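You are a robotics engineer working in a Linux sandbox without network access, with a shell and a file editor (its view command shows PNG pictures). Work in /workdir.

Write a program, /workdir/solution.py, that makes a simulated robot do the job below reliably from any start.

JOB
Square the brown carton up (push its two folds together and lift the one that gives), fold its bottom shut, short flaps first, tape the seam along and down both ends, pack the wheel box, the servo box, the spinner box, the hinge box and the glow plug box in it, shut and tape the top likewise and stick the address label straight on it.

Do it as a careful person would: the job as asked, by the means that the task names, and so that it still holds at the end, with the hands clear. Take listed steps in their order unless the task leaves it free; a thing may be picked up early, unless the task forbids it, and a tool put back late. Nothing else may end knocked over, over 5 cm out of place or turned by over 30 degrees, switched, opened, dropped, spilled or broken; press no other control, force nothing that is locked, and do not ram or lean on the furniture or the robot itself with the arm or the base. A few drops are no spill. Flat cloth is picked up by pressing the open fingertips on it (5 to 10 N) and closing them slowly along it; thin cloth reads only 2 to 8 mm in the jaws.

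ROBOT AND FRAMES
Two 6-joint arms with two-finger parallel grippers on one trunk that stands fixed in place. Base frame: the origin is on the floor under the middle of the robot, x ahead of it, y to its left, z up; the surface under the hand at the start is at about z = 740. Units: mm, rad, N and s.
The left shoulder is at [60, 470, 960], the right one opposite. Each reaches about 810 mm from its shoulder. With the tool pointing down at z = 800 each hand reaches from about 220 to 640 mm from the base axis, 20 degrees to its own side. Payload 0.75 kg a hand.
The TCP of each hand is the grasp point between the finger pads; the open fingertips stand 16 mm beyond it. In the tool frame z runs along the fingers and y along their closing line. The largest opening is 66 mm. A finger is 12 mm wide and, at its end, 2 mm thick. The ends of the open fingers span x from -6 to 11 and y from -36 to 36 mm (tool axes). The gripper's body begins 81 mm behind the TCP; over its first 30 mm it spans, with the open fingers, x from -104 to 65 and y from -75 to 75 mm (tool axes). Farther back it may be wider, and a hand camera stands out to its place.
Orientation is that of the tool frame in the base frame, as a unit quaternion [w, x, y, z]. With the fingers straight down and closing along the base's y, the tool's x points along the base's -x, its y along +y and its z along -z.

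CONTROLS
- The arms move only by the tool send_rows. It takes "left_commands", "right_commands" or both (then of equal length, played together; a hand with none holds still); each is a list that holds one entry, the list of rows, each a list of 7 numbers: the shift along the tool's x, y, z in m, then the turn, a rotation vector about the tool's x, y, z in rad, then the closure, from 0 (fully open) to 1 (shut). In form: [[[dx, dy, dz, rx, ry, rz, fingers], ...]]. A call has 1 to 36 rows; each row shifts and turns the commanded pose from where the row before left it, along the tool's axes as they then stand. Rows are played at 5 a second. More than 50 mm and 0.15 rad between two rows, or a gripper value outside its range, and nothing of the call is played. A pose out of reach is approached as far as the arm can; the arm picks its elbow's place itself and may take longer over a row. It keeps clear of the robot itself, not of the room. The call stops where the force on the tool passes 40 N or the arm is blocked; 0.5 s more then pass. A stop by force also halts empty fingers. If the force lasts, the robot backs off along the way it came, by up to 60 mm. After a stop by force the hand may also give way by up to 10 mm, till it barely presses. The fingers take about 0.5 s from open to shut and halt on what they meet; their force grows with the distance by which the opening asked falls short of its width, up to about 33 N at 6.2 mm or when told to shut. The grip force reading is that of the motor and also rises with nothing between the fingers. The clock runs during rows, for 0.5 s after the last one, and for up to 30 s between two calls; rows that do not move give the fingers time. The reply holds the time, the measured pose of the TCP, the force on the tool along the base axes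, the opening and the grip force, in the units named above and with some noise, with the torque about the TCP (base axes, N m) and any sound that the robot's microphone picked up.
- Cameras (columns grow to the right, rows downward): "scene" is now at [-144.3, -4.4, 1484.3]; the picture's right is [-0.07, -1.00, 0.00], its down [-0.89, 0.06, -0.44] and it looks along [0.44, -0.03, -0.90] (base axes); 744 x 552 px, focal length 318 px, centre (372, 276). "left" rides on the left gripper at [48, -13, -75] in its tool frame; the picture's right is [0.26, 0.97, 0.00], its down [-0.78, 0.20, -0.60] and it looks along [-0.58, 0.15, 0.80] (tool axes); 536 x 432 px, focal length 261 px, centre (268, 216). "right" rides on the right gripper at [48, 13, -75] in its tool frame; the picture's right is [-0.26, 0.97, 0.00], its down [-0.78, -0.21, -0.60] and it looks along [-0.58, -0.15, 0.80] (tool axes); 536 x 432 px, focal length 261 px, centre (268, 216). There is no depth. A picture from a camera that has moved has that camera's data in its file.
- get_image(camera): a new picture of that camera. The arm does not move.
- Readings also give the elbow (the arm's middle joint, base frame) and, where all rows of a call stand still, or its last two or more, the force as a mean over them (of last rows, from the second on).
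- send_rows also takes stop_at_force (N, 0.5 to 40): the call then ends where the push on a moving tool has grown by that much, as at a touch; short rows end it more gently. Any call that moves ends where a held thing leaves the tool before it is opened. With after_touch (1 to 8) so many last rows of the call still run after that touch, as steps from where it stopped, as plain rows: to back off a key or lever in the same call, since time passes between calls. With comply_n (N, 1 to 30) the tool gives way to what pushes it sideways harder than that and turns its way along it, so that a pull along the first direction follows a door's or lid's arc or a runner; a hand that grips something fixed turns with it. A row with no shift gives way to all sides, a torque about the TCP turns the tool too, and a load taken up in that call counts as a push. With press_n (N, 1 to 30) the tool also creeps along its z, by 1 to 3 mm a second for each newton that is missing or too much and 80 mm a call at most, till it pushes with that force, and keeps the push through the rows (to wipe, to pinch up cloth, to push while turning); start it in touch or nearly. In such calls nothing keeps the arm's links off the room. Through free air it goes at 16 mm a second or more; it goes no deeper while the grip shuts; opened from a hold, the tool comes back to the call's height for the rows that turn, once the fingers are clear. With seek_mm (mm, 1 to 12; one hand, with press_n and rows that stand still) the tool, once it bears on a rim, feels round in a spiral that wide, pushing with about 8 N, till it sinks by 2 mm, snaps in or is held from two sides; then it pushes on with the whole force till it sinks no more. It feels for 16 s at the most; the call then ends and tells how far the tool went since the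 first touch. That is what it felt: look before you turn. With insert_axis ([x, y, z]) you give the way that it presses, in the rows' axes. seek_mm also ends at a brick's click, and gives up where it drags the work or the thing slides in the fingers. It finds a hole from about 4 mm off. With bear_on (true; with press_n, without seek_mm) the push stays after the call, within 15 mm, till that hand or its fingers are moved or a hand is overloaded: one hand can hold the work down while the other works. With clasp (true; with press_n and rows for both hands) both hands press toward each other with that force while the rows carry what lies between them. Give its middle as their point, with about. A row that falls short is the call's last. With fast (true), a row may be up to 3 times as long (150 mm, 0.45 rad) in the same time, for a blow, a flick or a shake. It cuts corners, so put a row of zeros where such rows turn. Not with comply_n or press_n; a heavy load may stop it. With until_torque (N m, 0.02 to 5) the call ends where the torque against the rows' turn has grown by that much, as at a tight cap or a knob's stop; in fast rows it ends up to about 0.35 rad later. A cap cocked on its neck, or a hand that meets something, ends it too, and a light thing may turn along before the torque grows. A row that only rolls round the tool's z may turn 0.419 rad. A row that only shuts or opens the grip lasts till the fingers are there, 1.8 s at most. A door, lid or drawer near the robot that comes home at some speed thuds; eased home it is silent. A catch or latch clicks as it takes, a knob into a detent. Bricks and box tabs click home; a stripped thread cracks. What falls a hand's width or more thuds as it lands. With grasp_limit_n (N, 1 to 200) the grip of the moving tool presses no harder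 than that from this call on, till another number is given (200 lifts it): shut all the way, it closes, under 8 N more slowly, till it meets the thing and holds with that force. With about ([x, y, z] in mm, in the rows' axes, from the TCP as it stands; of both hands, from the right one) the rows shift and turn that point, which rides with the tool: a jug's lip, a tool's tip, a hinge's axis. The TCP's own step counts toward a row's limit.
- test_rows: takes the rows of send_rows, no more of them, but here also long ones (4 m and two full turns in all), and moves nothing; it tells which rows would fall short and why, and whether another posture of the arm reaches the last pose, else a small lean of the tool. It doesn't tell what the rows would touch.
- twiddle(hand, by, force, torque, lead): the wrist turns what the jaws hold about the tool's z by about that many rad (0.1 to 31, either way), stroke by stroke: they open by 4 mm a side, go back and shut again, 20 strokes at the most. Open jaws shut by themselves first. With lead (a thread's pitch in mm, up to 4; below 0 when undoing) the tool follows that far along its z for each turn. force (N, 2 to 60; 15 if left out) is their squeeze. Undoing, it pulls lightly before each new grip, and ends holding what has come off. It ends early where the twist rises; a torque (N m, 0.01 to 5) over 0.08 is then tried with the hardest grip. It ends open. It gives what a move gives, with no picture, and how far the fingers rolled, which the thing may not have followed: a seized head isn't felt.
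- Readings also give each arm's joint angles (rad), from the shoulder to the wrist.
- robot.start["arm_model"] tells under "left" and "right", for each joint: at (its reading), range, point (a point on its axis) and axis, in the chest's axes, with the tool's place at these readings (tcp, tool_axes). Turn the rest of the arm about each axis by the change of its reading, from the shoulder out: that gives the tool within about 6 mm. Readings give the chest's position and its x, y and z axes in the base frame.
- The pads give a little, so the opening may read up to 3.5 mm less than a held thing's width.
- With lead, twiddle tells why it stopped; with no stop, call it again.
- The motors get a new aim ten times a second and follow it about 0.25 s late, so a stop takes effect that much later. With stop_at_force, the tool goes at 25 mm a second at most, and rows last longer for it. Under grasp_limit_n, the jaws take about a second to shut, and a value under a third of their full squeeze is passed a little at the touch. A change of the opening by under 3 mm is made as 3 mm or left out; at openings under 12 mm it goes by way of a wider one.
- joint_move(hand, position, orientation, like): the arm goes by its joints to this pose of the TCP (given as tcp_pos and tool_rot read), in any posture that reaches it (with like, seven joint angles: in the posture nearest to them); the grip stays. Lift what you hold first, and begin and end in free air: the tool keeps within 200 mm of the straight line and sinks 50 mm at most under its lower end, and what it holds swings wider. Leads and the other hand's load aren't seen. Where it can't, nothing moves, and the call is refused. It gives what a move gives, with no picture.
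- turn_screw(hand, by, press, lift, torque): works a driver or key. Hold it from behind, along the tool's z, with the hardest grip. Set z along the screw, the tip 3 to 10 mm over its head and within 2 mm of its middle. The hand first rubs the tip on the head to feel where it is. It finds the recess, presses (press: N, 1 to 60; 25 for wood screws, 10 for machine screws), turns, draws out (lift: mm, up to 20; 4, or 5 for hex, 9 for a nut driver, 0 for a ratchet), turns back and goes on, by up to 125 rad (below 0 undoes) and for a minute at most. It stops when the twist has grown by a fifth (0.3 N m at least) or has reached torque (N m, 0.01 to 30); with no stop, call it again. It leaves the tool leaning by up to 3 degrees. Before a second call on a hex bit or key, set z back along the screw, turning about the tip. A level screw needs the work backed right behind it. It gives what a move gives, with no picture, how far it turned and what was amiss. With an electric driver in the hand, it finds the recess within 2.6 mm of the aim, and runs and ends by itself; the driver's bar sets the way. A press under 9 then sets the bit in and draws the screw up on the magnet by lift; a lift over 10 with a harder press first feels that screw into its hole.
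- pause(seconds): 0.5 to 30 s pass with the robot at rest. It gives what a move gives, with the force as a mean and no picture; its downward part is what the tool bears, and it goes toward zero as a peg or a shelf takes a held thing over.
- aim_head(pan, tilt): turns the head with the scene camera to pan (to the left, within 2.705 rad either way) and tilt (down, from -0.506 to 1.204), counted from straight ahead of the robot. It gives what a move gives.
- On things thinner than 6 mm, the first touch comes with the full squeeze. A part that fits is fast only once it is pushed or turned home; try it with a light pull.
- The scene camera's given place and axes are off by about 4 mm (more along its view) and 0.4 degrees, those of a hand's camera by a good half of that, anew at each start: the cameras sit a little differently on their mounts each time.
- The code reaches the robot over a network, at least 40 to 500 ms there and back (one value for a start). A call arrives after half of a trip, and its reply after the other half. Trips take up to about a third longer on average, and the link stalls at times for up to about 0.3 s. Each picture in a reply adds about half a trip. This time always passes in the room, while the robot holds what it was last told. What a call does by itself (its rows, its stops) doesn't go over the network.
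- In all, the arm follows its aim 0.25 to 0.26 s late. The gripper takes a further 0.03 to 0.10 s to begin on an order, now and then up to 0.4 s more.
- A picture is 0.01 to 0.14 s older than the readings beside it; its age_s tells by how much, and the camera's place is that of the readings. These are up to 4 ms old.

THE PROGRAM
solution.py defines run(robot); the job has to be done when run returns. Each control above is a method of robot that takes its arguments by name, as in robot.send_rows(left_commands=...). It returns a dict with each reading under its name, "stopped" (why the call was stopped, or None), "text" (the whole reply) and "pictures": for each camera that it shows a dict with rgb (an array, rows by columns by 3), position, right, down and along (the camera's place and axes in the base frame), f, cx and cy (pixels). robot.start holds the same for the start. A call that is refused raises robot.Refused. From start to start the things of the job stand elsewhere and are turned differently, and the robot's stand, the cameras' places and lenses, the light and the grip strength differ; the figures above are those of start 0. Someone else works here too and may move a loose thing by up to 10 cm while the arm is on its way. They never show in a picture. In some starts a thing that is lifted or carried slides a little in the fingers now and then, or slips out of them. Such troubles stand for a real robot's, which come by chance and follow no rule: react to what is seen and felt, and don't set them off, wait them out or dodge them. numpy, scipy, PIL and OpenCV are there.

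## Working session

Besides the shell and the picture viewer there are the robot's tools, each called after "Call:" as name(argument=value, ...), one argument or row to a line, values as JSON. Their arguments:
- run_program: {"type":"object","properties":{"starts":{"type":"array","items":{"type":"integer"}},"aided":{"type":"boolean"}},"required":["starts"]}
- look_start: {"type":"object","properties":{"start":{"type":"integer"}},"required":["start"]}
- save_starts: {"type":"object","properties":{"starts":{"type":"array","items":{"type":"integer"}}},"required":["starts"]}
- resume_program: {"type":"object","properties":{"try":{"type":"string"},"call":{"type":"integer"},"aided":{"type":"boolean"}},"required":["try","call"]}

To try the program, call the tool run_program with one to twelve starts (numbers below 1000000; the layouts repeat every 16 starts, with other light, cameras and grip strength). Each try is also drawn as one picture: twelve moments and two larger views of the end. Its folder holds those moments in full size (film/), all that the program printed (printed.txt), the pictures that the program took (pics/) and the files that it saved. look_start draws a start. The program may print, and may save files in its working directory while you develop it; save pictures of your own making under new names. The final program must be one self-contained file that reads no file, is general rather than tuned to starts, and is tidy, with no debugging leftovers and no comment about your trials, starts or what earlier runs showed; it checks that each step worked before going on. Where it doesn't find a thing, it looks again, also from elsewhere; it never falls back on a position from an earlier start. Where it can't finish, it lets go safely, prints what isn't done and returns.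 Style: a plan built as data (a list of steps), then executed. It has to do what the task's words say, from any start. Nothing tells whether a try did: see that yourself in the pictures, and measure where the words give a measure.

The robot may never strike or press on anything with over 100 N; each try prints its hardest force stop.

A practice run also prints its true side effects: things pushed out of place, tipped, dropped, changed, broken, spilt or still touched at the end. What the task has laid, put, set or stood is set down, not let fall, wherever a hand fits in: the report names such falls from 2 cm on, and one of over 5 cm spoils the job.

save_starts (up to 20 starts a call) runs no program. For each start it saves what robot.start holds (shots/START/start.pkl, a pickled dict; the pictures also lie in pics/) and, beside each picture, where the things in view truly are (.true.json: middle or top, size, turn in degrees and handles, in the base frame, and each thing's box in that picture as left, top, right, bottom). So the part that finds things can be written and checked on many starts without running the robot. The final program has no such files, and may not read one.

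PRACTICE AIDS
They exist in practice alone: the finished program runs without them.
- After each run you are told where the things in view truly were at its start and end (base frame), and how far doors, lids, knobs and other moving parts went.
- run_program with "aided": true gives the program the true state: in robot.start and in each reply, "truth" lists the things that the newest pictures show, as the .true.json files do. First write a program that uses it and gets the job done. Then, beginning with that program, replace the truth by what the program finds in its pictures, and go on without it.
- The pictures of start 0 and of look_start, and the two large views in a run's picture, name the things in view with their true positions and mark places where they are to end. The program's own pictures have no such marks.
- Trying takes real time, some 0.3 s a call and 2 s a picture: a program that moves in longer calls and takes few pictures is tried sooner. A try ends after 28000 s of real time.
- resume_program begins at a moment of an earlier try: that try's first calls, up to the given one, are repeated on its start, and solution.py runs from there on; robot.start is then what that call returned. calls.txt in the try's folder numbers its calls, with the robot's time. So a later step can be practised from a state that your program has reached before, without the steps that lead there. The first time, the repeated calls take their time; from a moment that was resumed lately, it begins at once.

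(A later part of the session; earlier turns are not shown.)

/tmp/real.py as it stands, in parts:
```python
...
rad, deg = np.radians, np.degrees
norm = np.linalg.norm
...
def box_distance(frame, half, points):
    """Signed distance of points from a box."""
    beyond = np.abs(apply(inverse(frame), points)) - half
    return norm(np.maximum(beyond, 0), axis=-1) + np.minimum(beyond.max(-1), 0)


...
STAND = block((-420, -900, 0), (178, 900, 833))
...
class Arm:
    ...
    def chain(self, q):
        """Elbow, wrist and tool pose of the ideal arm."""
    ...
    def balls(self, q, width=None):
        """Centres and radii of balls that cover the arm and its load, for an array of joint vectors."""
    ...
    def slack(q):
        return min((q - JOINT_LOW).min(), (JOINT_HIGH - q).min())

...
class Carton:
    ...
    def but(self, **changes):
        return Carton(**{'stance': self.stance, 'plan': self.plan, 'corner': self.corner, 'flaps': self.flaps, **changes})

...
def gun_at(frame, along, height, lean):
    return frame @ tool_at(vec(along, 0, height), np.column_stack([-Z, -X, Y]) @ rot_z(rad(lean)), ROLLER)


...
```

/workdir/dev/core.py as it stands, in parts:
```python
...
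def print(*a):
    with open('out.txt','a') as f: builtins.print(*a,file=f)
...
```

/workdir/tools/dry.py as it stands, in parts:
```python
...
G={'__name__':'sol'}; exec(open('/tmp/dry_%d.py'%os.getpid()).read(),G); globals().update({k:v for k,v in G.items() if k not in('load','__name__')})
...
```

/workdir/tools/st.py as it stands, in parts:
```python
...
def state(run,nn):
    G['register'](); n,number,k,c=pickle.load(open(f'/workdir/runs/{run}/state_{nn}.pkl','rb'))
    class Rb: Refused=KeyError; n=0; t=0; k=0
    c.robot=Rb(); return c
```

```bash
cd /workdir; cat src/50_carton.py; cat dev/x15.py; cat dev/x4.py
```

```text
# ---------------------------------------------------------------- squaring the carton up

TIP = vec(2.5, 0, 17)  # the middle of the shut fingertips in the tool frame
PUSH = 30  # the force reading in N at which the folds are pressed together hard enough

# The angle at the left fold, how far the tips press in (inf: by the whole push), the share of the sideways shift, speed.
OPENING = [(2, -8, 0, 40), (2, -8, 0, 40), (2, np.inf, 0, 25), (2, np.inf, 0, 25), (17, np.inf, 0, 40),
           (17, np.inf, 0, 40), (25, 9, 0, 80), (35, 5, 0, 80), (45, 3, 0, 80), (60, 2, 0.4, 80), (75, 2, 0.9, 80),
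           (90, 2, 1, 80)]
# Card springs back, so it is then bent on past square by raising the left fold about the bottom right one.
OVERBENDING = [0, 10, 20, 30, 40, 46]


def opening_keys(carton):
    start = deg(carton.corner)
    return OPENING if start < 8 else [(start, -8, 0, 40), (start, 6, 0, 30)] + [k for k in OPENING if k[0] > start + 5]


@motion(BOTH, 0, shared=choices(offset=(0, -18, 18, -34, 34)), facing=(1, -1), skew=(0, -15, 15))
def push_on_the_folds(cell, arm, offset, skew, facing, level=0, deepest=12):
    """The shut hands feel for the bench beside the folds, push the folds together, raise the right one and bend the
    carton on. The level corrects a hand's height; deepest is how far the tips press in."""
    carton = cell.carton
    frame = carton.base @ pose((0, (WIDTH * np.cos(carton.corner) - LENGTH) / 2, 0))
    shift = np.clip(apply(frame, LENGTH / 2 * Y)[1] - max(-85, cell.mat[1, 3] - 70), -50, 110)

    def tip(left, right):
        y, z, tilt = left if arm is cell.left else right
        along = rot_z(rad(skew)) @ vec(0, arm.sign * np.sin(rad(tilt)), -np.cos(rad(tilt)))
        return frame @ tool_at(vec(offset, y, z + level), tool_axes(along, x=facing * heading(rad(skew))),
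                               TIP + 2 * arm.sign * facing * Y)

    def opened(angle, press, share):
        press = min(press, deepest)
        fold = vec(-share * shift - WIDTH * np.cos(rad(angle)), CARD + WIDTH * np.sin(rad(angle)))
        push = press * unit(vec(LENGTH - share * shift, CARD) - fold) + (0, 2 * (angle < 20))
        return tip((LENGTH - share * shift - press, np.interp(angle, (17, 30, 45), (3.2, 6, 11)),
                    np.interp(angle, (60, 90), (31, 43))), (*(fold + push), np.interp(angle, (45, 90), (40, 55))))

    def bent(angle, out=0, up=0):
        return tip((LENGTH * np.cos(rad(angle)) + 1.5 + out - shift, LENGTH * np.sin(rad(angle)) + 17.5 + up,
                    np.interp(angle, (0, 20), (45, 60))), (-1.5 - out - shift, WIDTH + 4.5 + 0.6 * up, 60))

    side, rise = -WIDTH * np.cos(carton.corner) - 12, WIDTH * np.sin(carton.corner)
    heights = ((60, 60), (-10, -10), (9, 16)) if carton.corner < rad(8) else [(z, z + rise) for z in (60, 7, 7)]
    run = [tip((LENGTH + 12, left, 31), (side, right, 40)) for left, right in heights]
    run += [opened(*key[:3]) for key in opening_keys(carton)]
    run += [bent(angle) for angle in OVERBENDING + OVERBENDING[-2:0:-1]]
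    return run + [bent(2, 3, -4), bent(0, 20, 6), bent(0, 50, 46)]


def square_up(cell):
    def revise(**changes):
        for arm, way in ways.items():
            option = {**way.option, **{name: values[arm] for name, values in changes.items()}}
            ways[arm] = way._replace(option=option, run=push_on_the_folds.make(cell, arm, **option))

    ways, first = cell.approach(push_on_the_folds), 2
    speeds = [0, 60, 60] + [key[3] for key in opening_keys(cell.carton)] + [50, 50, 50, 70, 70, 70]
    cell.move(legs(ways, 1, 2), speed=60, dwell=2)
    if cell.carton.corner < rad(8):
        tips = {arm: apply(arm.at, TIP + 2 * arm.sign * way.option['facing'] * Y) for arm, way in ways.items()}
        log('   touch', [round(tip[2] - BENCH, 1) for tip in tips.values()])
        revise(level={arm: np.clip(tip[2] - BENCH - 2.2, -9, 8) for arm, tip in tips.items()})
        deepest, missing = 0, 12
        while missing > 3 and deepest < 20:
            deepest += missing / 3
            revise(deepest=dict.fromkeys(ways, deepest))
            cell.move(legs(ways, first, 6), speed=speeds[first:6], dwell=1)
            first, missing = 5, PUSH + 3 * cell.attempt - max(norm(arm.force) for arm in ways)
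    cell.move(legs(ways, first, len(speeds)), speed=speeds[first:])
    middle = np.mean([apply(way.run[-2], TIP) for way in ways.values()], 0)
    middle -= ways[cell.left].option['offset'] * cell.carton.base[:3, 0]
    cell.carton = Carton('lying', (*middle[:2], cell.carton.plan[2]), rad(86))
    cell.wait(16)
    cell.move(legs(ways, len(speeds)), speed=85)


def is_squared(cell):
    return cell.see_carton(*(cell.carton.but(corner=corner) for corner in (1.1, 0.7, 0.35, FLAT))).corner > rad(78)


@motion('right', 0, facing=(1, -1), tilt=(0, -12), turn=(0, 90))
def nudge_of_the_flat_carton(cell, _, offset, travel, facing, tilt, turn):
    axes = tool_axes(np.tan(rad(tilt)) * Y - Z, x=facing * heading(rad(turn)))
    edge = -(LENGTH + WIDTH) / 2 - 2 - 7 * bool(turn)
    return [cell.carton.base @ tool_at(vec(offset, edge + y, z), axes, TIP)
            for y, z in ((-12, 70), (-12, 4), (travel, 4), (travel - 10, 70))]


def nudged(carton, offset, travel):
    """The flat carton after a push on its right edge, some way from the middle."""
    share = travel / (offset ** 2 + 120 ** 2)
    return carton.but(plan=plan_of(carton.base @ pose(120 ** 2 * share * Y, rot_z(offset * share))))


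def needed_nudge(cell):
    """The push that gives both hands room at the flat carton's folds, or None if they have it."""
    def cost(nudge):
        supposed = cell.supposing(boxes={}, carton=nudged(cell.carton, **nudge))
        return supposed.weigh(push_on_the_folds)[0] + nudge['travel'] / 15 + 40 * max(0, -supposed.carton.plan[2] - 0.05)

    if cell.carton.corner > FLAT or cost({'offset': 0, 'travel': 0}) < 22:
        return None
    return min((nudge for _, nudge in choices(offset=(-90, -45, 0), travel=(40, 70, 100))), key=cost)


def nudge_carton(cell, nudge):
    ways = cell.approach(nudge_of_the_flat_carton, **nudge)
    cell.move(legs(ways, 1, 2), speed=80)
    cell.settle(cell.right)
    cell.move(legs(ways, 2), speed=[50, 120])
    cell.carton = nudged(cell.carton, **nudge)
    cell.park()
    cell.see_carton()


# ---------------------------------------------------------------- moving the carton

@motion('right', 44, tilt=(15, 25, 35), lag=(10, 17), swerve=(20, 10, 30), facing=(1, -1))
def lift_by_the_flap(cell, _, tilt, lag, swerve, facing):
    """The hand pinches the upper flap at the lying carton's mouth and tips it up about its far lower edge."""
    carton, place = cell.carton, cell.taping_place
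    side = WIDTH / 2 * heading(carton.corner)
    edge, pinch = side + vec(0, CARD, -126), -side + vec(10, -CARD / 2, 110)
    first, last = apply(carton.frame, edge), apply(carton.but(stance='bottom up', plan=place).frame, edge)
    last -= 24 * heading(place[2] - rad(105))  # the flap bends and slides in the fingers, and lets the carton run ahead
    room = cell.mat[0, 3] + LEAFLET_FOOT - first[0]

    def raised(angle, lift):
        share = ramp(angle, np.interp(room, (20, 70), (8, 28)), 85)
        yaw = rot_z(carton.plan[2] + share * (place[2] - PI / 2 - carton.plan[2]))
        held = tool_at(first + share * (last - first) + lift * Z, yaw @ rot_y(rad(angle)) @ LYING, edge)
        hand = yaw @ rot_y(rad(np.clip(angle, tilt, 90 - lag)))
        return pose(apply(held, pinch), hand @ tool_axes(heading(rad(swerve)), y=facing * Z))

    grasp, end = raised(0, 0), raised(90, 0)
    return ([shifted(grasp, -50 * grasp[:3, 2]), grasp] + [raised(angle, 10) for angle in range(15, 91, 15)]
            + [end, shifted(end, -45 * end[:3, 2])])


def stand_up(cell):
    if cell.carton.stance != 'lying':
        return shift_carton(cell, cell.taping_place)
    arm, ways = cell.right, cell.approach(lift_by_the_flap)
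    cell.move(legs(ways, 1, 2), speed=80)
    cell.pinch('flap', {arm: 7.5}, 6.5)
    cell.move(legs(ways, 2, -1), speed=[150] * 6 + [50])
    cell.carton = cell.carton.but(stance='bottom up', plan=cell.taping_place, flaps=(0, 0, 0, 0))
    cell.grip({arm: 36})
    cell.move(legs(ways, -1))


def stands_at(cell, place):
    return norm(cell.carton.plan[:2] - place[:2]) < 22 and abs(wrap(cell.carton.plan[2] - place[2])) < rad(9)


def is_stood_up(cell):
    fallen = cell.carton.but(stance='lying', plan=cell.carton.plan - (0, 0, PI / 2))
    return cell.see_carton(*[fallen] * (cell.carton.stance != 'lying')).stance != 'lying' and stands_at(cell, cell.taping_place)


@motion(BOTH, 40, facing=(1, -1), lean=(0, 15, -15, 30, -30))
def carry_by_the_flaps(cell, arm, place, facing, lean):
    """Both hands pinch the upright short flaps and slide the carton to a place."""
    def pinch(frame, up=0):
        axes = rot_z(cell.carton.corner - PI / 2) @ tool_axes(-Z - np.tan(rad(lean)) * Y, y=facing * X)
        return frame @ pose((-arm.sign * (LENGTH + CARD) / 2, 0, 108 + up), axes)

    first, last = cell.carton.frame, cell.carton.but(plan=place).frame
    return ([pinch(first, 55), pinch(first)] + [pinch(blend(first, last, k / 4), 4) for k in range(5)]
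            + [pinch(last), pinch(last, 55)])


def shift_carton(cell, place):
    ways = cell.approach(carry_by_the_flaps, place=place)
    cell.move(legs(ways, 1, 2), speed=100)
    cell.pinch('flaps', dict.fromkeys(cell.arms, 7.5), 6.5)
    cell.move(legs(ways, 2, -1), speed=80)
    cell.carton = cell.carton.but(plan=place)
    cell.grip(dict.fromkeys(cell.arms, 30))
    cell.move(legs(ways, -1))


def bring_to_taping(cell):
    shift_carton(cell, cell.taping_place)


def is_at_taping(cell):
    cell.see_carton()
    return stands_at(cell, cell.taping_place)


# The share of the way, the roll, the height of the grip, the hands' tilt, how far they press, the speed.
TURNING = [(0, 0, 152, 33, -45, 0), (0, 0, 108, 33, -8, 100), (0, 0, 108, 33, 10, 30), (0, 0, 108, 33, 10, 30),
           (0.1, 0, 170, 25, 10, 100), (0.2, 20, 200, 20, 10, 100), (0.3, 50, 205, 12, 10, 120),
           (0.4, 90, 205, 0, 10, 120), (0.5, 130, 205, -12, 10, 120), (0.7, 160, 200, -22, 10, 120),
           (0.9, 180, 160, -28, 10, 120), (1, 180, 108, -33, 10, 100), (1, 180, 80, -33, 10, 40),
           (1, 180, 80, -33, -12, 30)]
DIAGONAL = np.arctan2(WIDTH / 2 + CARD, LENGTH / 2 + CARD)


@motion(BOTH, FULL_OPENING, shared=choices(direction=(1, -1)), steeper=(0, 6, 12))
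def roll_over(cell, arm, direction, steeper):
    """Open fingers take two opposite corners between them, and roll the carton over about that diagonal."""
    first, last = cell.carton.plan - (0, 0, DIAGONAL), cell.packing_place + (0, 0, DIAGONAL)
    out, run = -arm.sign * X, []
    for share, roll, height, tilt, press, _ in TURNING:
        frame = on_bench(*(first + share * (last - first))) @ pose(height * Z, rot_x(direction * rad(roll)))
        axes = tool_axes(-Z * np.tan(rad(tilt + steeper * (share == 0))) - out, x=Z)
        run.append(frame @ tool_at((107.4 - press) * out - arm.sign * 12.4 * Y, axes,
                                   TIP + np.interp(tilt, (-10, 10), (-8.5, 8.5)) * X))
    return run + [shifted(run[-1], -70 * run[-1][:3, 2])]


def turn_over(cell):
    if cell.carton.stance == 'upright':
        return shift_carton(cell, cell.packing_place)
    cell.move(legs(cell.approach(roll_over), 1), speed=[key[5] for key in TURNING[1:]] + [80])
    cell.carton = Carton('upright', cell.packing_place, PI - cell.carton.corner)


def is_upright(cell):
    unturned = Carton('bottom up', cell.taping_place, flaps=[PI / 2] * 4)
    return cell.see_carton(unturned).stance == 'upright' and stands_at(cell, cell.packing_place)


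# ---------------------------------------------------------------- the flaps

SHORT, LONG = [1, 3], [0, 2]

# The flap's angle, the fingertip's distance from its crease and from its middle, the hand's outward tilt and width.
SHORT_FOLD = [(0, 60, 8, 15, 30), (20, 60, 8, 15, 30), (40, 60, 8, 16, 30), (60, 60, 10, 20, 30), (75, 58, 14, 22, 30),
              (90, 56, 18, 22, 22), (110, 55, 25, 17, 14), (130, 55, 25, 13, 14), (145, 55, 25, 8, 14),
              (160, 55, 25, 3, 14), (172, 55, 25, 0, 14)]


def on_flap(out, angle, radius, off=0):
    """A point off a flap's outer face in the carton's frame, given the side it is on and its fold in degrees."""
    hinge = out * (LENGTH / 2, WIDTH / 2, 0) + (SHORT_HINGE if out[0] else LONG_HINGE) * Z
    c, s = np.cos(rad(angle)), np.sin(rad(angle))
    return hinge + radius * (c * Z - s * out) + (CARD + off) * (c * out + s * Z)


def leading_edge(tilt, angle, facing):
    """The edge of the fingertips that meets a flap which is folded by an angle, with the hand tilted outward."""
    return TIP + 8.5 * facing * np.interp(tilt + angle, (80, 100), (1, -1)) * X


def with_flaps(carton, which, angle):
    flaps = carton.flaps.copy()
    flaps[which] = rad(angle)
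    return carton.but(flaps=flaps)


@motion(BOTH, 30, side=(1, -1), lean=(22, 29))
def short_fold(cell, arm, deepest, side, lean):
    """The fingers go astride a short flap and push it with the outer one's pad, for on their slippery ends the open
    carton would shear away. They take it so far down that it springs back no higher than level."""
    out, start = -arm.sign * X, max(0, deg(cell.carton.flaps[SHORT].min()))

    def pad(angle, radius, aside, tilt, width, off=0):
        axes = tool_axes(np.tan(rad(lean)) * side * Y - Z - np.tan(rad(tilt)) * out, x=-side * Y)
        point = on_flap(out, np.clip(angle, start, deepest), radius, off) + aside * side * Y
        return cell.carton.frame @ tool_at(point, axes, TIP + (8.5, width / 2 * np.sign(axes[:, 1] @ out), 0))

    folding = [pad(*key) for key in SHORT_FOLD]
    astride = pad(*SHORT_FOLD[0], off=11)
    return [shifted(astride, 45 * Z), astride] + folding + folding[-2:4:-1] + [shifted(folding[5], 70 * Z)]


def fold_short_flaps(cell, deepest, hold):
    ways, count = cell.approach(short_fold, deepest=deepest), 2 + len(SHORT_FOLD)
    widths = [short_fold.width] + [key[4] for key in SHORT_FOLD]
    cell.move(legs(ways, 1, count), speed=[90] + [55] * 9 + [40] * 2, widths=dict.fromkeys(ways, widths))
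    cell.wait(hold)
    cell.carton = with_flaps(cell.carton, SHORT, 92)
    cell.move(legs(ways, count), speed=90)


def short_flaps_are_in(cell, *_):
    missed = (with_flaps(cell.carton, which, 5) for which in (SHORT[:1], SHORT[1:], SHORT))
    return cell.see_carton(*missed).flaps[SHORT].min() > rad(55)


@motion(BOTH, 0, facing=(1, -1), tilt=(3, 10, 18), lean=(0, -10, -20))
def long_fold(cell, arm, facing, tilt, lean):
    out = arm.sign * Y
    start = min(deg(cell.carton.flaps[0 if arm is cell.right else 2]), 30)
    keys = [(start, 100, 30), (start, 62, 20)]
    keys += [(start + share * (60 - start), 60 - 8 * share, 0) for share in (0, 0.25, 0.5, 0.75, 1)]
    keys += [(80, 48, 0), (97, 48, 0), (45, 55, 15), (20, 100, 25)]
    tilt, lean = (40 - tilt, lean) if arm is cell.right else (22 - tilt / 2, 45 + lean)
    axes = tool_axes(-Z - np.tan(rad(tilt)) * out - np.tan(rad(lean)) * X, x=-facing * out)
    return [cell.carton.frame @ tool_at(on_flap(out, *key), axes, leading_edge(tilt, key[0], facing)) for key in keys]


def fold_long_flaps(cell):
    ways = cell.approach(long_fold)
    cell.move(legs(ways, 1, -2), speed=[100, 60] + [50] * 4 + [40] * 2, dwell=8)
    cell.carton = with_flaps(cell.carton, LONG, 46)
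    cell.move(legs(ways, -2), speed=[80, 120])


def long_flaps_are_in(cell):
    return cell.see_carton().flaps[LONG].min() > rad(30)


@motion(BOTH, 0, lean=(28, 22, 34, 40))
def push_outward(cell, arm, lean):
    out = -arm.sign * Y
    keys = [(0, 115, 22), (0, 58, 22), (0, 58, 4), (20, 58, 3), (40, 58, 2), (60, 58, 0), (80, 58, 0), (95, 58, 0),
            (95, 58, 0), (95, 58, 0), (70, 58, 0), (45, 62, 10), (15, 125, 10)]
    return [cell.carton.frame @ tool_at(
        on_flap(out, -angle, radius, -CARD - off),
        tool_axes(arm.sign * np.tan(rad(lean)) * X - Z - np.interp(angle, (60, 120), (0.16, 0)) * out, x=arm.sign * X),
        TIP) for angle, radius, off in keys]


def spread_long_flaps(cell):
    """Bends the long flaps outward, to make room for a hand in the carton."""
    cell.move(legs(cell.approach(push_outward), 1), speed=[80] * 6 + [40] * 3 + [100] * 3)
    cell.carton = with_flaps(cell.carton, LONG, -50)


def long_flaps_are_out(cell):
    return cell.see_carton(with_flaps(cell.carton, LONG, -10)).flaps[LONG].max() < rad(-36)
def true_roller(cell):
    cell.robot.get_image(camera='scene'); T=cell.robot.truth; g=T.get('blue tape gun'); F=inverse(cell.carton.frame)
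    cell.robot.k+=1; cv2.imwrite(f'p{cell.robot.k:03d}.png',cell.robot.pic['rgb'][:,:,::-1])
    if not g or not g.get('handles'): return 'no truth'
    h,c=apply(F,g['handles'][0]),apply(F,g['centre']); d=unit(c-h); z=unit(Y-d*(d@Y)); y=np.cross(z,d); a=np.arctan2(18.5,95.5)
    gx,gy=np.cos(a)*d-np.sin(a)*y,np.sin(a)*d+np.cos(a)*y
    roller=c+(237-95.5)*gx+(-32-18.5)*gy
    W=[apply(F,t['centre']) for n,t in T.items() if n.endswith(' wall') and 'brown' in n]; ends=[w.round().tolist() for w in W if abs(w[0])>80]
    return f"true {roller.round()} lean {deg(np.arctan2(-gx[0],-gx[2])):.0f} ends {ends} p{cell.robot.k}"
def report(cell,tag='',truth=True):
    right=cell.right; L=cell.robot.last; heard=cell.heard; g=right.at@inverse(right.grasp); gg=inverse(cell.carton.frame)@g; go=inverse(cell.carton.frame)@right.goal@inverse(right.grasp)
    log(f"  {tag} goal {apply(go,ROLLER).round()} read {apply(gg,ROLLER).round()} lean {deg(np.arctan2(-gg[0,0],-gg[2,0])):.0f} w {right.width}", heard, true_roller(cell) if truth else '')
_mv=Body.move; ON=[0]
def _m(self,routes,speed=150,widths=None,dwell=0):
    r=routes.get(self.right)
    if not ON[0] or len(routes)>1 or not isinstance(r,list) or not self.right.held: return _mv(self,routes,speed,widths,dwell)
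    at=lambda p:apply(inverse(self.carton.frame)@p@inverse(self.right.grasp),ROLLER)
    if at(r[-1])[0]<85 or at(r[-1])[2]>100: return _mv(self,routes,speed,widths,dwell)
    heard=''
    for p,s in zip(r,np.broadcast_to(speed,len(r))):
        n=int(abs(at(p)[2]-at(self.right.goal)[2])//12)+1 if at(p)[2]<20 else 1; a=self.right.goal
        for k in range(n):
            _mv(self,{self.right:[blend(a,p,(k+1)/n)]},s); heard+=self.heard
            if at(p)[0]>85: report(self)
    self.heard=heard
Body.move=_m
def experiment(cell,number):
    VERB[0]=0; ON[0]=1; tape_seam(cell); is_taped(cell); holds_gun(cell)
def peek(cell,arm,eye,target):
    eye,target=apply(cell.carton.frame,eye),apply(cell.carton.frame,target); az=yaw_of(target-eye)
    try:
        if cell.visit({arm:[cell.camera_at(arm,eye,target,az+r) for r in(0,PI,.5,-.5,2.5,-2.5,1.5,-1.5)]},{arm:66}): cell.look(arm)
        else: log('no peek',eye)
        cell.park(arm)
    except Trouble: pass
def experiment(cell,number):
    if not steps(cell,number,LAST) or LAST<99: return
    peek(cell,cell.left,(290,-20,110),(110,0,10)); peek(cell,cell.right,(-260,70,130),(-110,0,10))
```

```bash
cd /workdir; cat tools/st.py; ls runs | tail -30; ls runs/088_start48 | head -50 | tr '\n' ' '; grep -n "HELD_AT\|^ROLLER\|^NOSE" src/*.py | head
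```

```text
# helper: from st import *; c=state('064_start15','05')  -> cell with dry Body (no robot)
import sys,os
_a=sys.argv; sys.argv=['dry']; exec(open('/workdir/tools/dry.py').read().split("if __name__=='__main__'")[0]); sys.argv=_a
def state(run,nn):
    G['register'](); n,number,k,c=pickle.load(open(f'/workdir/runs/{run}/state_{nn}.pkl','rb'))
    class Rb: Refused=KeyError; n=0; t=0; k=0
    c.robot=Rb(); return c
074_start47
075_start35
076_start47
077_start47
078_start40
079_start47
080_start47
081_start47
082_start43
083_start43
084_start43
085_start43
086_start43
087_start43
088_start48
088_start49
088_start51
088_start52
088_start53
088_start54
088_start56
088_start57
088_start58
088_start60
088_start62
088_start63
089_start57
090_start62
091_start49
092_start49
calls.txt film film.png out.txt pics printed.txt solution.py state_01.pkl state_02.pkl state_03.pkl state_04.pkl state_05.pkl state_06.pkl state_07.pkl state_08.pkl state_09.pkl state_10.pkl state_11.pkl state_12.pkl state_13.pkl state_14.pkl state_15.pkl state_16.pkl state_17.pkl state_18.pkl state_19.pkl state_20.pkl state_21.pkl state_22.pkl state_23.pkl state_24.pkl state_25.pkl state_26.pkl state_27.pkl state_28.pkl v001s.pkl v001s.png v018s.pkl v018s.png v019s.pkl v019s.png v020s.pkl v020s.png v021s.pkl v021s.png v022l.pkl v022l.png v023l.pkl v023l.png v024l.pkl src/30_finders.py:9:ROLL_MIDDLE, ROLLER, NOSE, HELD_AT = vec(131, 27.3, 0), vec(237, -32, 0), vec(245, -34, -29), vec(50, 0, 0)
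src/30_finders.py:111:        return frame @ pose(HELD_AT + values[:3], rot_y(values[3])) @ pose(-HELD_AT)
src/60_tape.py:46:    first, last, turn = apply(poses[-1], HELD_AT), apply(end, HELD_AT), (yaw_of(end[:3, 2]) - yaw) % (2 * PI)
src/60_tape.py:52:        poses.append(tool_at(place, rot_z(yaw + share * turn) @ rot_y(rad(dip)), HELD_AT))
src/60_tape.py:57:    return tool_at(HELD_AT - 19 * Z, tool_axes((np.sin(rad(tilt)), 0, -np.cos(rad(tilt))), y=-Y), 17 * Z)
```

```bash
cd /workdir; cat > /tmp/g1.py <<'EOF'
exec(open('/workdir/tools/st.py').read())
import glob
globals().update({k:v for k,v in G.items() if not k.startswith('__')})
for s in (48,49,51,52,53,54,57,60,62,63):
    run=f'088_start{s}'
    try: c=state(run,'08')
    except Exception as e: print(s,e); continue
    arm=c.right
    top=c.carton.but(stance='upright')
    out=[]
    for h,L in ((44,76),(44,78),(28,74),(12,70),(12,72),(12,74)):
        p=gun_at(top.frame,112,h+8,L)@arm.grasp
        ways=arm.ways([p])
        q=min(ways,key=lambda w:w[0])[1][-1]
        ce,r=arm.balls(q,22); gt=(box_distance(*STAND,ce)-r)[:-8]
        e=arm.errors; arm.errors=np.zeros(18); ce,r=arm.balls(q,22); arm.errors=e; gi=(box_distance(*STAND,ce)-r)[:-8]
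        w=arm.chain(q)[1]-arm.shoulder
        out.append(f'{h}/{L}: t{gt.min():.0f} i{gi.min():.0f} b{gi.argmin()} r{norm(w[:2]):.0f} s{arm.slack(q):.2f}')
    print(s,c.carton.plan[:2].round(),round(deg(c.carton.plan[2])),' | '.join(out))
EOF
python3 /tmp/g1.py
```

```text
48 [344. -86.] 142 44/76: t19 i20 b23 r535 s0.32 | 44/78: t11 i11 b23 r538 s0.29 | 28/74: t12 i12 b23 r532 s0.32 | 12/70: t12 i13 b23 r525 s0.35 | 12/72: t4 i5 b23 r528 s0.32 | 12/74: t-4 i-4 b23 r532 s0.29
49 [375. -97.] 147 44/76: t19 i15 b23 r476 s0.47 | 44/78: t10 i7 b23 r478 s0.44 | 28/74: t11 i8 b23 r473 s0.47 | 12/70: t11 i8 b23 r467 s0.49 | 12/72: t3 i-0 b23 r470 s0.46 | 12/74: t-5 i-9 b23 r473 s0.43
51 [371. -94.] 145 44/76: t22 i20 b23 r501 s0.42 | 44/78: t13 i11 b23 r504 s0.39 | 28/74: t14 i13 b23 r498 s0.42 | 12/70: t15 i13 b23 r491 s0.45 | 12/72: t7 i5 b23 r495 s0.42 | 12/74: t-2 i-3 b23 r498 s0.39
52 [373. -97.] 147 44/76: t14 i9 b23 r448 s0.53 | 44/78: t6 i1 b23 r450 s0.51 | 28/74: t5 i1 b23 r445 s0.52 | 12/70: t5 i1 b23 r439 s0.54 | 12/72: t-3 i-7 b23 r442 s0.51 | 12/74: t-11 i-15 b23 r445 s0.49
53 [377. -98.] 145 44/76: t14 i9 b23 r454 s0.52 | 44/78: t6 i1 b23 r457 s0.49 | 28/74: t6 i1 b23 r451 s0.51 | 12/70: t5 i0 b23 r446 s0.53 | 12/72: t-3 i-7 b23 r449 s0.50 | 12/74: t-10 i-15 b23 r451 s0.47
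54 [381. -87.] 145 44/76: t15 i16 b23 r495 s0.43 | 44/78: t7 i8 b23 r498 s0.40 | 28/74: t7 i8 b23 r493 s0.42 | 12/70: t7 i8 b23 r486 s0.45 | 12/72: t-1 i0 b23 r490 s0.42 | 12/74: t-9 i-8 b23 r493 s0.39
57 [370. -97.] 142 44/76: t16 i16 b23 r500 s0.41 | 44/78: t8 i8 b23 r503 s0.38 | 28/74: t8 i8 b23 r497 s0.41 | 12/70: t8 i8 b23 r491 s0.43 | 12/72: t0 i0 b23 r494 s0.40 | 12/74: t-8 i-8 b23 r497 s0.37
60 [420. -84.] 145 44/76: t15 i21 b23 r476 s0.48 | 44/78: t7 i13 b23 r478 s0.45 | 28/74: t7 i13 b23 r473 s0.47 | 12/70: t7 i13 b23 r467 s0.50 | 12/72: t-1 i5 b23 r470 s0.47 | 12/74: t-9 i-3 b23 r473 s0.44
62 [428. -89.] 152 44/76: t16 i13 b23 r440 s0.56 | 44/78: t8 i5 b23 r443 s0.53 | 28/74: t9 i6 b23 r438 s0.56 | 12/70: t9 i6 b23 r433 s0.58 | 12/72: t1 i-2 b23 r436 s0.55 | 12/74: t-7 i-10 b23 r438 s0.52
63 [371. -96.] 143 44/76: t15 i14 b23 r477 s0.46 | 44/78: t7 i6 b23 r479 s0.43 | 28/74: t7 i6 b23 r474 s0.45 | 12/70: t6 i5 b23 r467 s0.48 | 12/72: t-2 i-3 b23 r471 s0.45 | 12/74: t-9 i-10 b23 r474 s0.42
```

```bash
cd /workdir; cat src/70_boxes.py; cat src/80_label.py
```

```text
# ---------------------------------------------------------------- the boxes

# Where each box goes: along the seam, and on which side of it. The tall ones stay clear of the short flaps' sweep.
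SLOTS = {'wheel box': (64, 1), 'servo box': (3, 1), 'spinner box': (8, -1), 'hinge box': (-62, 1),
         'glow plug box': (-62, -1)}


def across(lie, quarter):
    return lie[1 - quarter % 2]


def greatest_roll(lie, quarter):
    """How far the hand may lean along its closing line, with the higher finger still well down beside the box."""
    return min(rad(14), (lie[2] - 14) / (across(lie, quarter) + 10))


def box_grasp(lie, quarter=0, pitch=17, skew=0, side=0):
    """The tool's pose in a box's frame: turned by some quarters, pitched about the closing line, askew, and rolled
    to one side."""
    roll = side * greatest_roll(lie, quarter)
    height = max(lie[2] - 20, 2.5 + 8.5 * np.sin(rad(pitch)) + (across(lie, quarter) / 2 + 10) * abs(roll))
    ahead = 10 if lie[0] > 80 else (lie[2] - height) / 2 * np.tan(rad(pitch - 17))
    axes = rot_z(rad(skew)) @ rot_x(roll) @ tool_axes((-np.sin(rad(pitch)), 0, -np.cos(rad(pitch))), x=X)
    return pose(axes=rot_z(quarter * PI / 2)) @ tool_at(vec(-ahead, 0, height), axes, TIP)


@motion('left', 60, quarter=(0, 2))
def grasp_of_a_box(cell, _, name, **grasp):
    """From where the hand looks at a box, where it grasps it, and the box lifted over its neighbours."""
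    frame, lie = cell.boxes[name]
    if across(lie, grasp['quarter']) + 0.45 * abs(grasp.get('skew', 0)) > 59:
        return []
    at = frame @ box_grasp(lie, **grasp)
    return [shifted(at, -85 * at[:3, 2]), shifted(at, -40 * at[:3, 2]), at, shifted(at, 50 * Z)]


@motion('left', 60, quarter=(0, 2, 1, 3), pitch=(17, 30, 40, 48), skew=(0, 16, -16, 28, -28), side=(0, 1, -1))
def carrying_aside(cell, arm, name, spot, quarter, pitch, skew, side):
    lie = cell.boxes[name][1]
    run = grasp_of_a_box.make(cell, arm, name, quarter=quarter, pitch=pitch, skew=skew, side=side)
    down = spot @ shifted(box_grasp(lie, quarter, pitch), abs(side) * 2 * Z)
    return run and run + [shifted(down, 50 * Z), down, shifted(down, -70 * down[:3, 2])]


def over_the_slot(carton, name):
    along, side = SLOTS[name]
    return carton.base @ pose((0.3 * along, 15, 222), tool_axes(-Z, x=-side * Y))


@motion('left', 50, ('carton', 'bench'))
def lowering_into_the_carton(cell, _, name, lie):
    """Near the carton's ends the box goes down aslant, so that the hand passes the short flaps."""
    along, side = SLOTS[name]
    base, lean = cell.carton.base, np.sign(along) * rad(15) * (abs(along) > 30)
    slot = base @ pose((along, side * (21 if lie[0] > 80 else 35), 7 if lean else 5), rot_z(-side * PI / 2))
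    slot = turned(slot, -lean * base[:3, 1], apply(base, (along - np.sign(along) * lie[1] / 2, 0, 7)))
    down = slot @ box_grasp(lie)
    up = Z - np.tan(lean) * base[:3, 0]
    return [over_the_slot(cell.carton, name), shifted(down, 85 * up), shifted(down, 40 * up), down]


def at_box(cell, action, name):
    """A motion as it applies to one box."""
    return action._replace(width=cell.boxes[name][1][1] + 16, touched=(name,))


def can_be_taken(cell, name, frame, options=grasp_of_a_box.options):
    """Whether a box that lies there can be taken beside the open carton: as packing needs it, or by other grasps."""
    packing = Carton('upright', cell.packing_place, flaps=rad([-50, 0, -50, 0]))
    supposed = cell.supposing(boxes={**cell.boxes, name: (frame, cell.boxes[name][1])},
                              carton=cell.carton if cell.carton.stance == 'upright' else packing)
    return supposed.weigh(at_box(cell, grasp_of_a_box, name)._replace(options=options), name=name)[0] < 13


def pick_box(cell, action, name):
    """Grasps a box in the best way of a motion that begins with its grasp. Returns that way."""
    arm = cell.left

    def box_stays():
        before, lie = cell.boxes[name]
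        found = cell.box_in(cell.look(arm), name, (before, (130, 130)))
        if found and np.array_equal(found[1], lie):
            cell.boxes[name] = found
        else:
            cell.see_box(name)
        frame, now = cell.boxes[name]
        turn = wrap(plan_of(frame)[2] - plan_of(before)[2], PI)
        cell.boxes[name] = on_bench(*frame[:2, 3], plan_of(before)[2] + turn), now
        return norm(frame[:2, 3] - before[:2, 3]) < 14 and abs(turn) < 0.2 and np.array_equal(now, lie)

    way = cell.approach(at_box(cell, action, name), box_stays, name=name)[arm]
    width = across(cell.boxes[name][1], way.option['quarter'])
    cell.move({arm: way.run[1]}, widths={arm: width + 20 + abs(way.option.get('skew', 0)) / 4})
    cell.settle(arm)
    cell.move({arm: way.run[2]}, speed=60, dwell=1)
    cell.pinch(name, {arm: width - 2}, 5)
    frame, lie = cell.boxes[name]
    arm.hold(name, inverse(frame) @ way.run[2], [(0, 0, lie[2] / 2, norm(lie[:2]) / 2)],
             [shifted(way.run[2], 120 * Z), way.run[3], way.run[2], way.run[0]])
    return way


def set_down(cell):
    """Opens the left hand's fingers a little. Returns whether its box was still between them."""
    arm = cell.left
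    held = arm.width > arm.girth - 6
    cell.grip({arm: arm.girth + 9})
    arm.hold(None)
    return held


def room_needed(cell, carton):
    """Balls (centres, radii) that cover where the carton will stand, and where the left hand goes to square it up."""
    taping, packing = on_bench(*cell.taping_place), on_bench(*cell.packing_place)
    centres = np.vstack([apply(taping, [(0, 0, 20)]), apply(packing, grid((-55, 0, 55), (-20, 20), 20))])
    radii = vec(160, *[105] * 6)
    if carton.stance == 'lying':
        track = cell.supposing(boxes={}, carton=carton).choose(push_on_the_folds)[cell.left].track
        hand, sizes = cell.left.balls(track, 0)
        edge = apply(carton.base, grid(np.linspace(-110, 110, 9), [(LENGTH + WIDTH) / 2 - 15], 10))
        centres, radii = np.vstack([centres, edge, *hand]), np.r_[radii, [28] * 9, np.tile(sizes + 8, len(hand))]
    return centres, radii


def keeps_out(lie, frame, room):
    return (box_distance(*block(lie * (-0.5, -0.5, 0), lie * (0.5, 0.5, 1), frame), room[0]) > room[1]).all()


def may_stay(cell, name, room):
    frame, lie = cell.boxes[name]
    return keeps_out(lie, frame, room) and can_be_taken(cell, name, frame, carrying_aside.options)


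def free_spots(cell, name, room, count=5):
    """The nearest frames to which a box can be moved."""
    (frame, lie), shoulder = cell.boxes[name], cell.left.shoulder
    places = apply(cell.mat, grid(np.arange(FRONT_EDGE + 45, 160, 22), np.arange(LEFT_EDGE - 45, 200, -22), 10))
    reach = norm((places - shoulder)[:, :2], axis=1)
    gaps = np.min([box_distance(*box, places) for box in cell.obstacles('bench', name).values()], axis=0)
    usable = (reach > 230) & (reach < 540) & (gaps > lie[1] / 2 + 30) & (gaps > lie[0] / 2 + 12)
    effort = norm(places - frame[:3, 3], axis=1) + 3 * np.maximum(0, lie[0] / 2 + 40 - gaps)
    spots = []
    for place in places[usable][np.argsort(effort[usable])]:
        spot = on_bench(*place[:2], plan_of(frame)[2] + yaw_of(place - shoulder) - yaw_of(frame[:3, 3] - shoulder))
        if (all(gap(spot, other)[0] > 40 for other in spots) and keeps_out(lie, shifted(spot, -12 * Y), room)
                and can_be_taken(cell, name, shifted(spot, -12 * Y))):
            spots.append(spot)
        if len(spots) == count:
            break
    return spots


def move_aside(cell, name, room):
    arm = cell.left
    way = pick_box(cell, carrying_aside._replace(shared=choices(spot=free_spots(cell, name, room))), name)
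    cell.move({arm: way.run[3]}, speed=100)
    cell.make_sure_of(arm)
    cell.move({arm: way.run[4:6]}, speed=[150, 60], dwell=1)
    if arm.at[2, 3] > arm.goal[2, 3] + 9:
        raise Mishap(f'something lies where the {name} was to go')
    held = set_down(cell)
    cell.move({arm: way.run[6]})
    if not held:
        raise Trouble(f'the {name} has slipped out of the fingers')
    cell.boxes[name] = way.option['spot'], cell.boxes[name][1]


def make_room(cell):
    """Moves aside the boxes that are in the way of the carton or would be out of reach behind it, and the flat carton
    if a hand has no room beside it."""
    nudge = needed_nudge(cell)
    room = room_needed(cell, nudged(cell.carton, **nudge) if nudge else cell.carton)
    for name in sorted(cell.boxes, key=lambda name: cell.boxes[name][0][1, 3]):
        if not may_stay(cell, name, room):
            move_aside(cell, name, room)
    if nudge:
        nudge_carton(cell, nudge)


def has_room(cell):
    cell.park()
    view = cell.look()
    for name in cell.boxes:
        cell.see_box(name, view)
    if needed_nudge(cell):
        return False
    centres, radii = room_needed(cell, cell.carton)
    return all(may_stay(cell, name, (centres, radii - 8)) for name in cell.boxes)


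def pack(cell, name):
    arm = cell.left
    cell.park(cell.right)
    if not arm.held:
        if not can_be_taken(cell, name, cell.boxes[name][0]):
            move_aside(cell, name, room_needed(cell, cell.carton))
        pick_box(cell, grasp_of_a_box, name)
        cell.move({arm: arm.way_back[0]})
        cell.make_sure_of(arm)
    cell.see_carton()
    way = cell.approach(lowering_into_the_carton, name=name, lie=cell.boxes[name][1])[arm]
    cell.make_sure_of(arm)
    cell.move({arm: way.run[1:]}, speed=[150, 120, 50], dwell=1)
    if set_down(cell):
        del cell.boxes[name]
    cell.move({arm: way.run[2::-1]})


def is_packed(cell, name):
    """Whether the fingers have set the box down in the carton, or the hand's camera sees it there.
    If not, it is found again on the bench."""
    arm = cell.left
    if name in cell.boxes and not arm.held:
        looking = cell.visit({arm: [over_the_slot(cell.carton, name)]}, {arm: FULL_OPENING})
        if looking and lies_inside(cell.look(arm), name, cell.carton):
            del cell.boxes[name]
        else:
            cell.see_box(name)
    return name not in cell.boxes
# ---------------------------------------------------------------- the label

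PINCHED_AT = vec(-40, 0, 0)  # in the label's frame
# The fingertips' way from there, ahead and up. The label droops, so the hand draws back as it lays it down.
PEELING = [(-42, 12), (0, 3), (-12, 6), (-25, 30), (-25, 110)]
LAYING = [(16, 80), (16, 52), (9, 40), (4, 25), (0, 8)]
LEAVING = [(0, 12), (-32, 13), (-70, 40), (-70, 90)]
DABS = (47, 28, 9, -9, -28, -47)


def label_place(carton, side):
    """Where the label goes: on one long flap, along the seam."""
    return carton.frame @ pose((0, 34 * side, LONG_HINGE + CARD))


def label_route(frame, grasp, keys):
    return [frame @ shifted(grasp, (ahead, 0, up)) for ahead, up in keys]


def label_grasp(facing, tilt, swerve, **_):
    return tool_at(PINCHED_AT, rot_y(rad(tilt)) @ tool_axes(heading(rad(swerve)), y=facing * Z), TIP)


@motion('right', 24, ('label', 'carton'), side=(1, -1), facing=(1, -1), tilt=(20, 28, 36), swerve=(0, -15, 15, 30))
def work_with_the_label(cell, _, **option):
    """The hand pinches the label's free end, peels it off its feeder, lays it on the carton and draws away."""
    peeling = label_route(cell.label, label_grasp(**option), PEELING)
    laying = label_route(label_place(cell.carton, option['side']), label_grasp(**option), LAYING + LEAVING)
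    return peeling + [blend(peeling[-1], laying[0], k / 4) for k in (1, 2, 3)] + laying


def take_label(cell):
    arm = cell.right

    def label_stays():
        before, seen = cell.label, find_label(cell.look(), (cell.label, (110, 110)))
        cell.label = before if seen is None else seen
        return gap(before, cell.label)[0] < 12

    cell.park()
    cell.see_carton()
    cell.see_label()
    way = cell.approach(work_with_the_label, label_stays)[arm]
    cell.settle(arm)
    cell.move({arm: way.run[1]}, speed=60, dwell=1)
    cell.grip({arm: 0})
    cell.move({arm: way.run[2:9]}, speed=[30, 50, 100] + [150] * 4)
    arm.hold('label', label_grasp(**way.option), np.c_[grid((-30, 0, 30), (-20, 20), -20), [20] * 6], way.run[4::-1])


def drooping(x, y, yaw, *bends):
    """The white part of a label that hangs from the fingers as three stiff strips, having slid in them a little."""
    frame, strips = pose(PINCHED_AT, rot_y(bends[0])) @ pose((x, y, 0), rot_z(yaw)) @ pose(-17 * X), []
    for length, bend in zip((38, 38, 23.5), (0, *bends[1:])):
        frame = frame @ pose(axes=rot_y(bend))
        strips.append(apply(frame, cuboid((0, -38, 0), (length, 38, 0))))
        frame = frame @ pose(38 * X)
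    return np.array(strips)


def holds_label(cell):
    """Whether the head sees the label in the fingers; notes how it sits there."""
    arm = cell.right
    if not arm.held:
        return False
    view, frame, tilt = cell.look(), arm.at @ inverse(arm.grasp), np.arccos(abs(arm.grasp[2, 1]))
    (x, y, yaw, *_), support = fit([(view, whitish(view))], lambda values: apply(frame, drooping(*values)),
                                   (0, 0, 0, tilt, 0.25, 0.1), (5, 8, 0.15, 0.02, 0.1, 0.1), (12, 8, 4, 3))
    log('   held', x, y, deg(yaw), support)
    if support < 0.4:
        arm.hold(None)
        return False
    arm.grasp = turned(shifted(arm.grasp, (-x, -y, 0)), -yaw * Z, PINCHED_AT)
    return True


@motion('right', 0, side=(1, -1))
def laying_of_the_label(cell, arm, side):
    return label_route(label_place(cell.carton, side), arm.grasp, LAYING + LEAVING)


@motion('left', 44, ('carton', 'other arm'), tilt=(42, 34, 50), facing=(1, -1))
def pressing_on(cell, _, side, tilt, facing):
    """Dabs all along the label; rubbing would drag the carton."""
    axes = tool_axes(-Z - np.tan(rad(tilt)) * X, y=facing * Y)
    keys = [(95, 80), (60, 35)] + [(x, z) for x in DABS for z in (14, -11, -11, -11, 14)] + [(-40, 70)]
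    return [label_place(cell.carton, side) @ tool_at(vec(x, 0, z), axes, TIP - 8.5 * facing * X) for x, z in keys]


def stick_label(cell):
    """The right hand lays the label down and lets go once the left one presses on it."""
    left, right = cell.arms
    if not right.held:
        raise Trouble('no hand holds the label')
    laying = cell.approach(laying_of_the_label)[right]
    pressing = cell.choose(pressing_on, side=laying.option['side'])
    cell.swing(pressing, {left: pressing_on.width})
    cell.settle(right)
    cell.move({right: laying.run[1:len(LAYING)]}, speed=40)
    cell.move(legs(pressing, 1, 15), speed=70)
    cell.move({right: laying.run[len(LAYING):]}, speed=[20, 30, 100, 100], widths={right: 8})
    right.hold(None)
    cell.label_on_top = label_place(cell.carton, laying.option['side'])
    cell.move(legs(pressing, 15), speed=70)


def label_is_on(cell):
    """Whether the label lies flat, straight and wholly on the carton's top."""
    if cell.label_on_top is None:
        return False
    cell.park()
    top, view = cell.see_carton().frame @ pose((LONG_HINGE + CARD) * Z), cell.look()
    (x, y, yaw), support = fit([(view, whitish(view))], lambda p: apply(top @ pose((*p[:2], 0), rot_z(p[2])), LABEL_WHITE),
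                               plan_of(inverse(top) @ cell.label_on_top), (15, 15, 0.1), (12, 8, 4, 3))
    log('   on', x, y, deg(yaw), support)
    return support > 0.7 and abs(yaw) < rad(6) and abs(x) < LENGTH / 2 - LABEL_HALF[0] and abs(y) < 44
```

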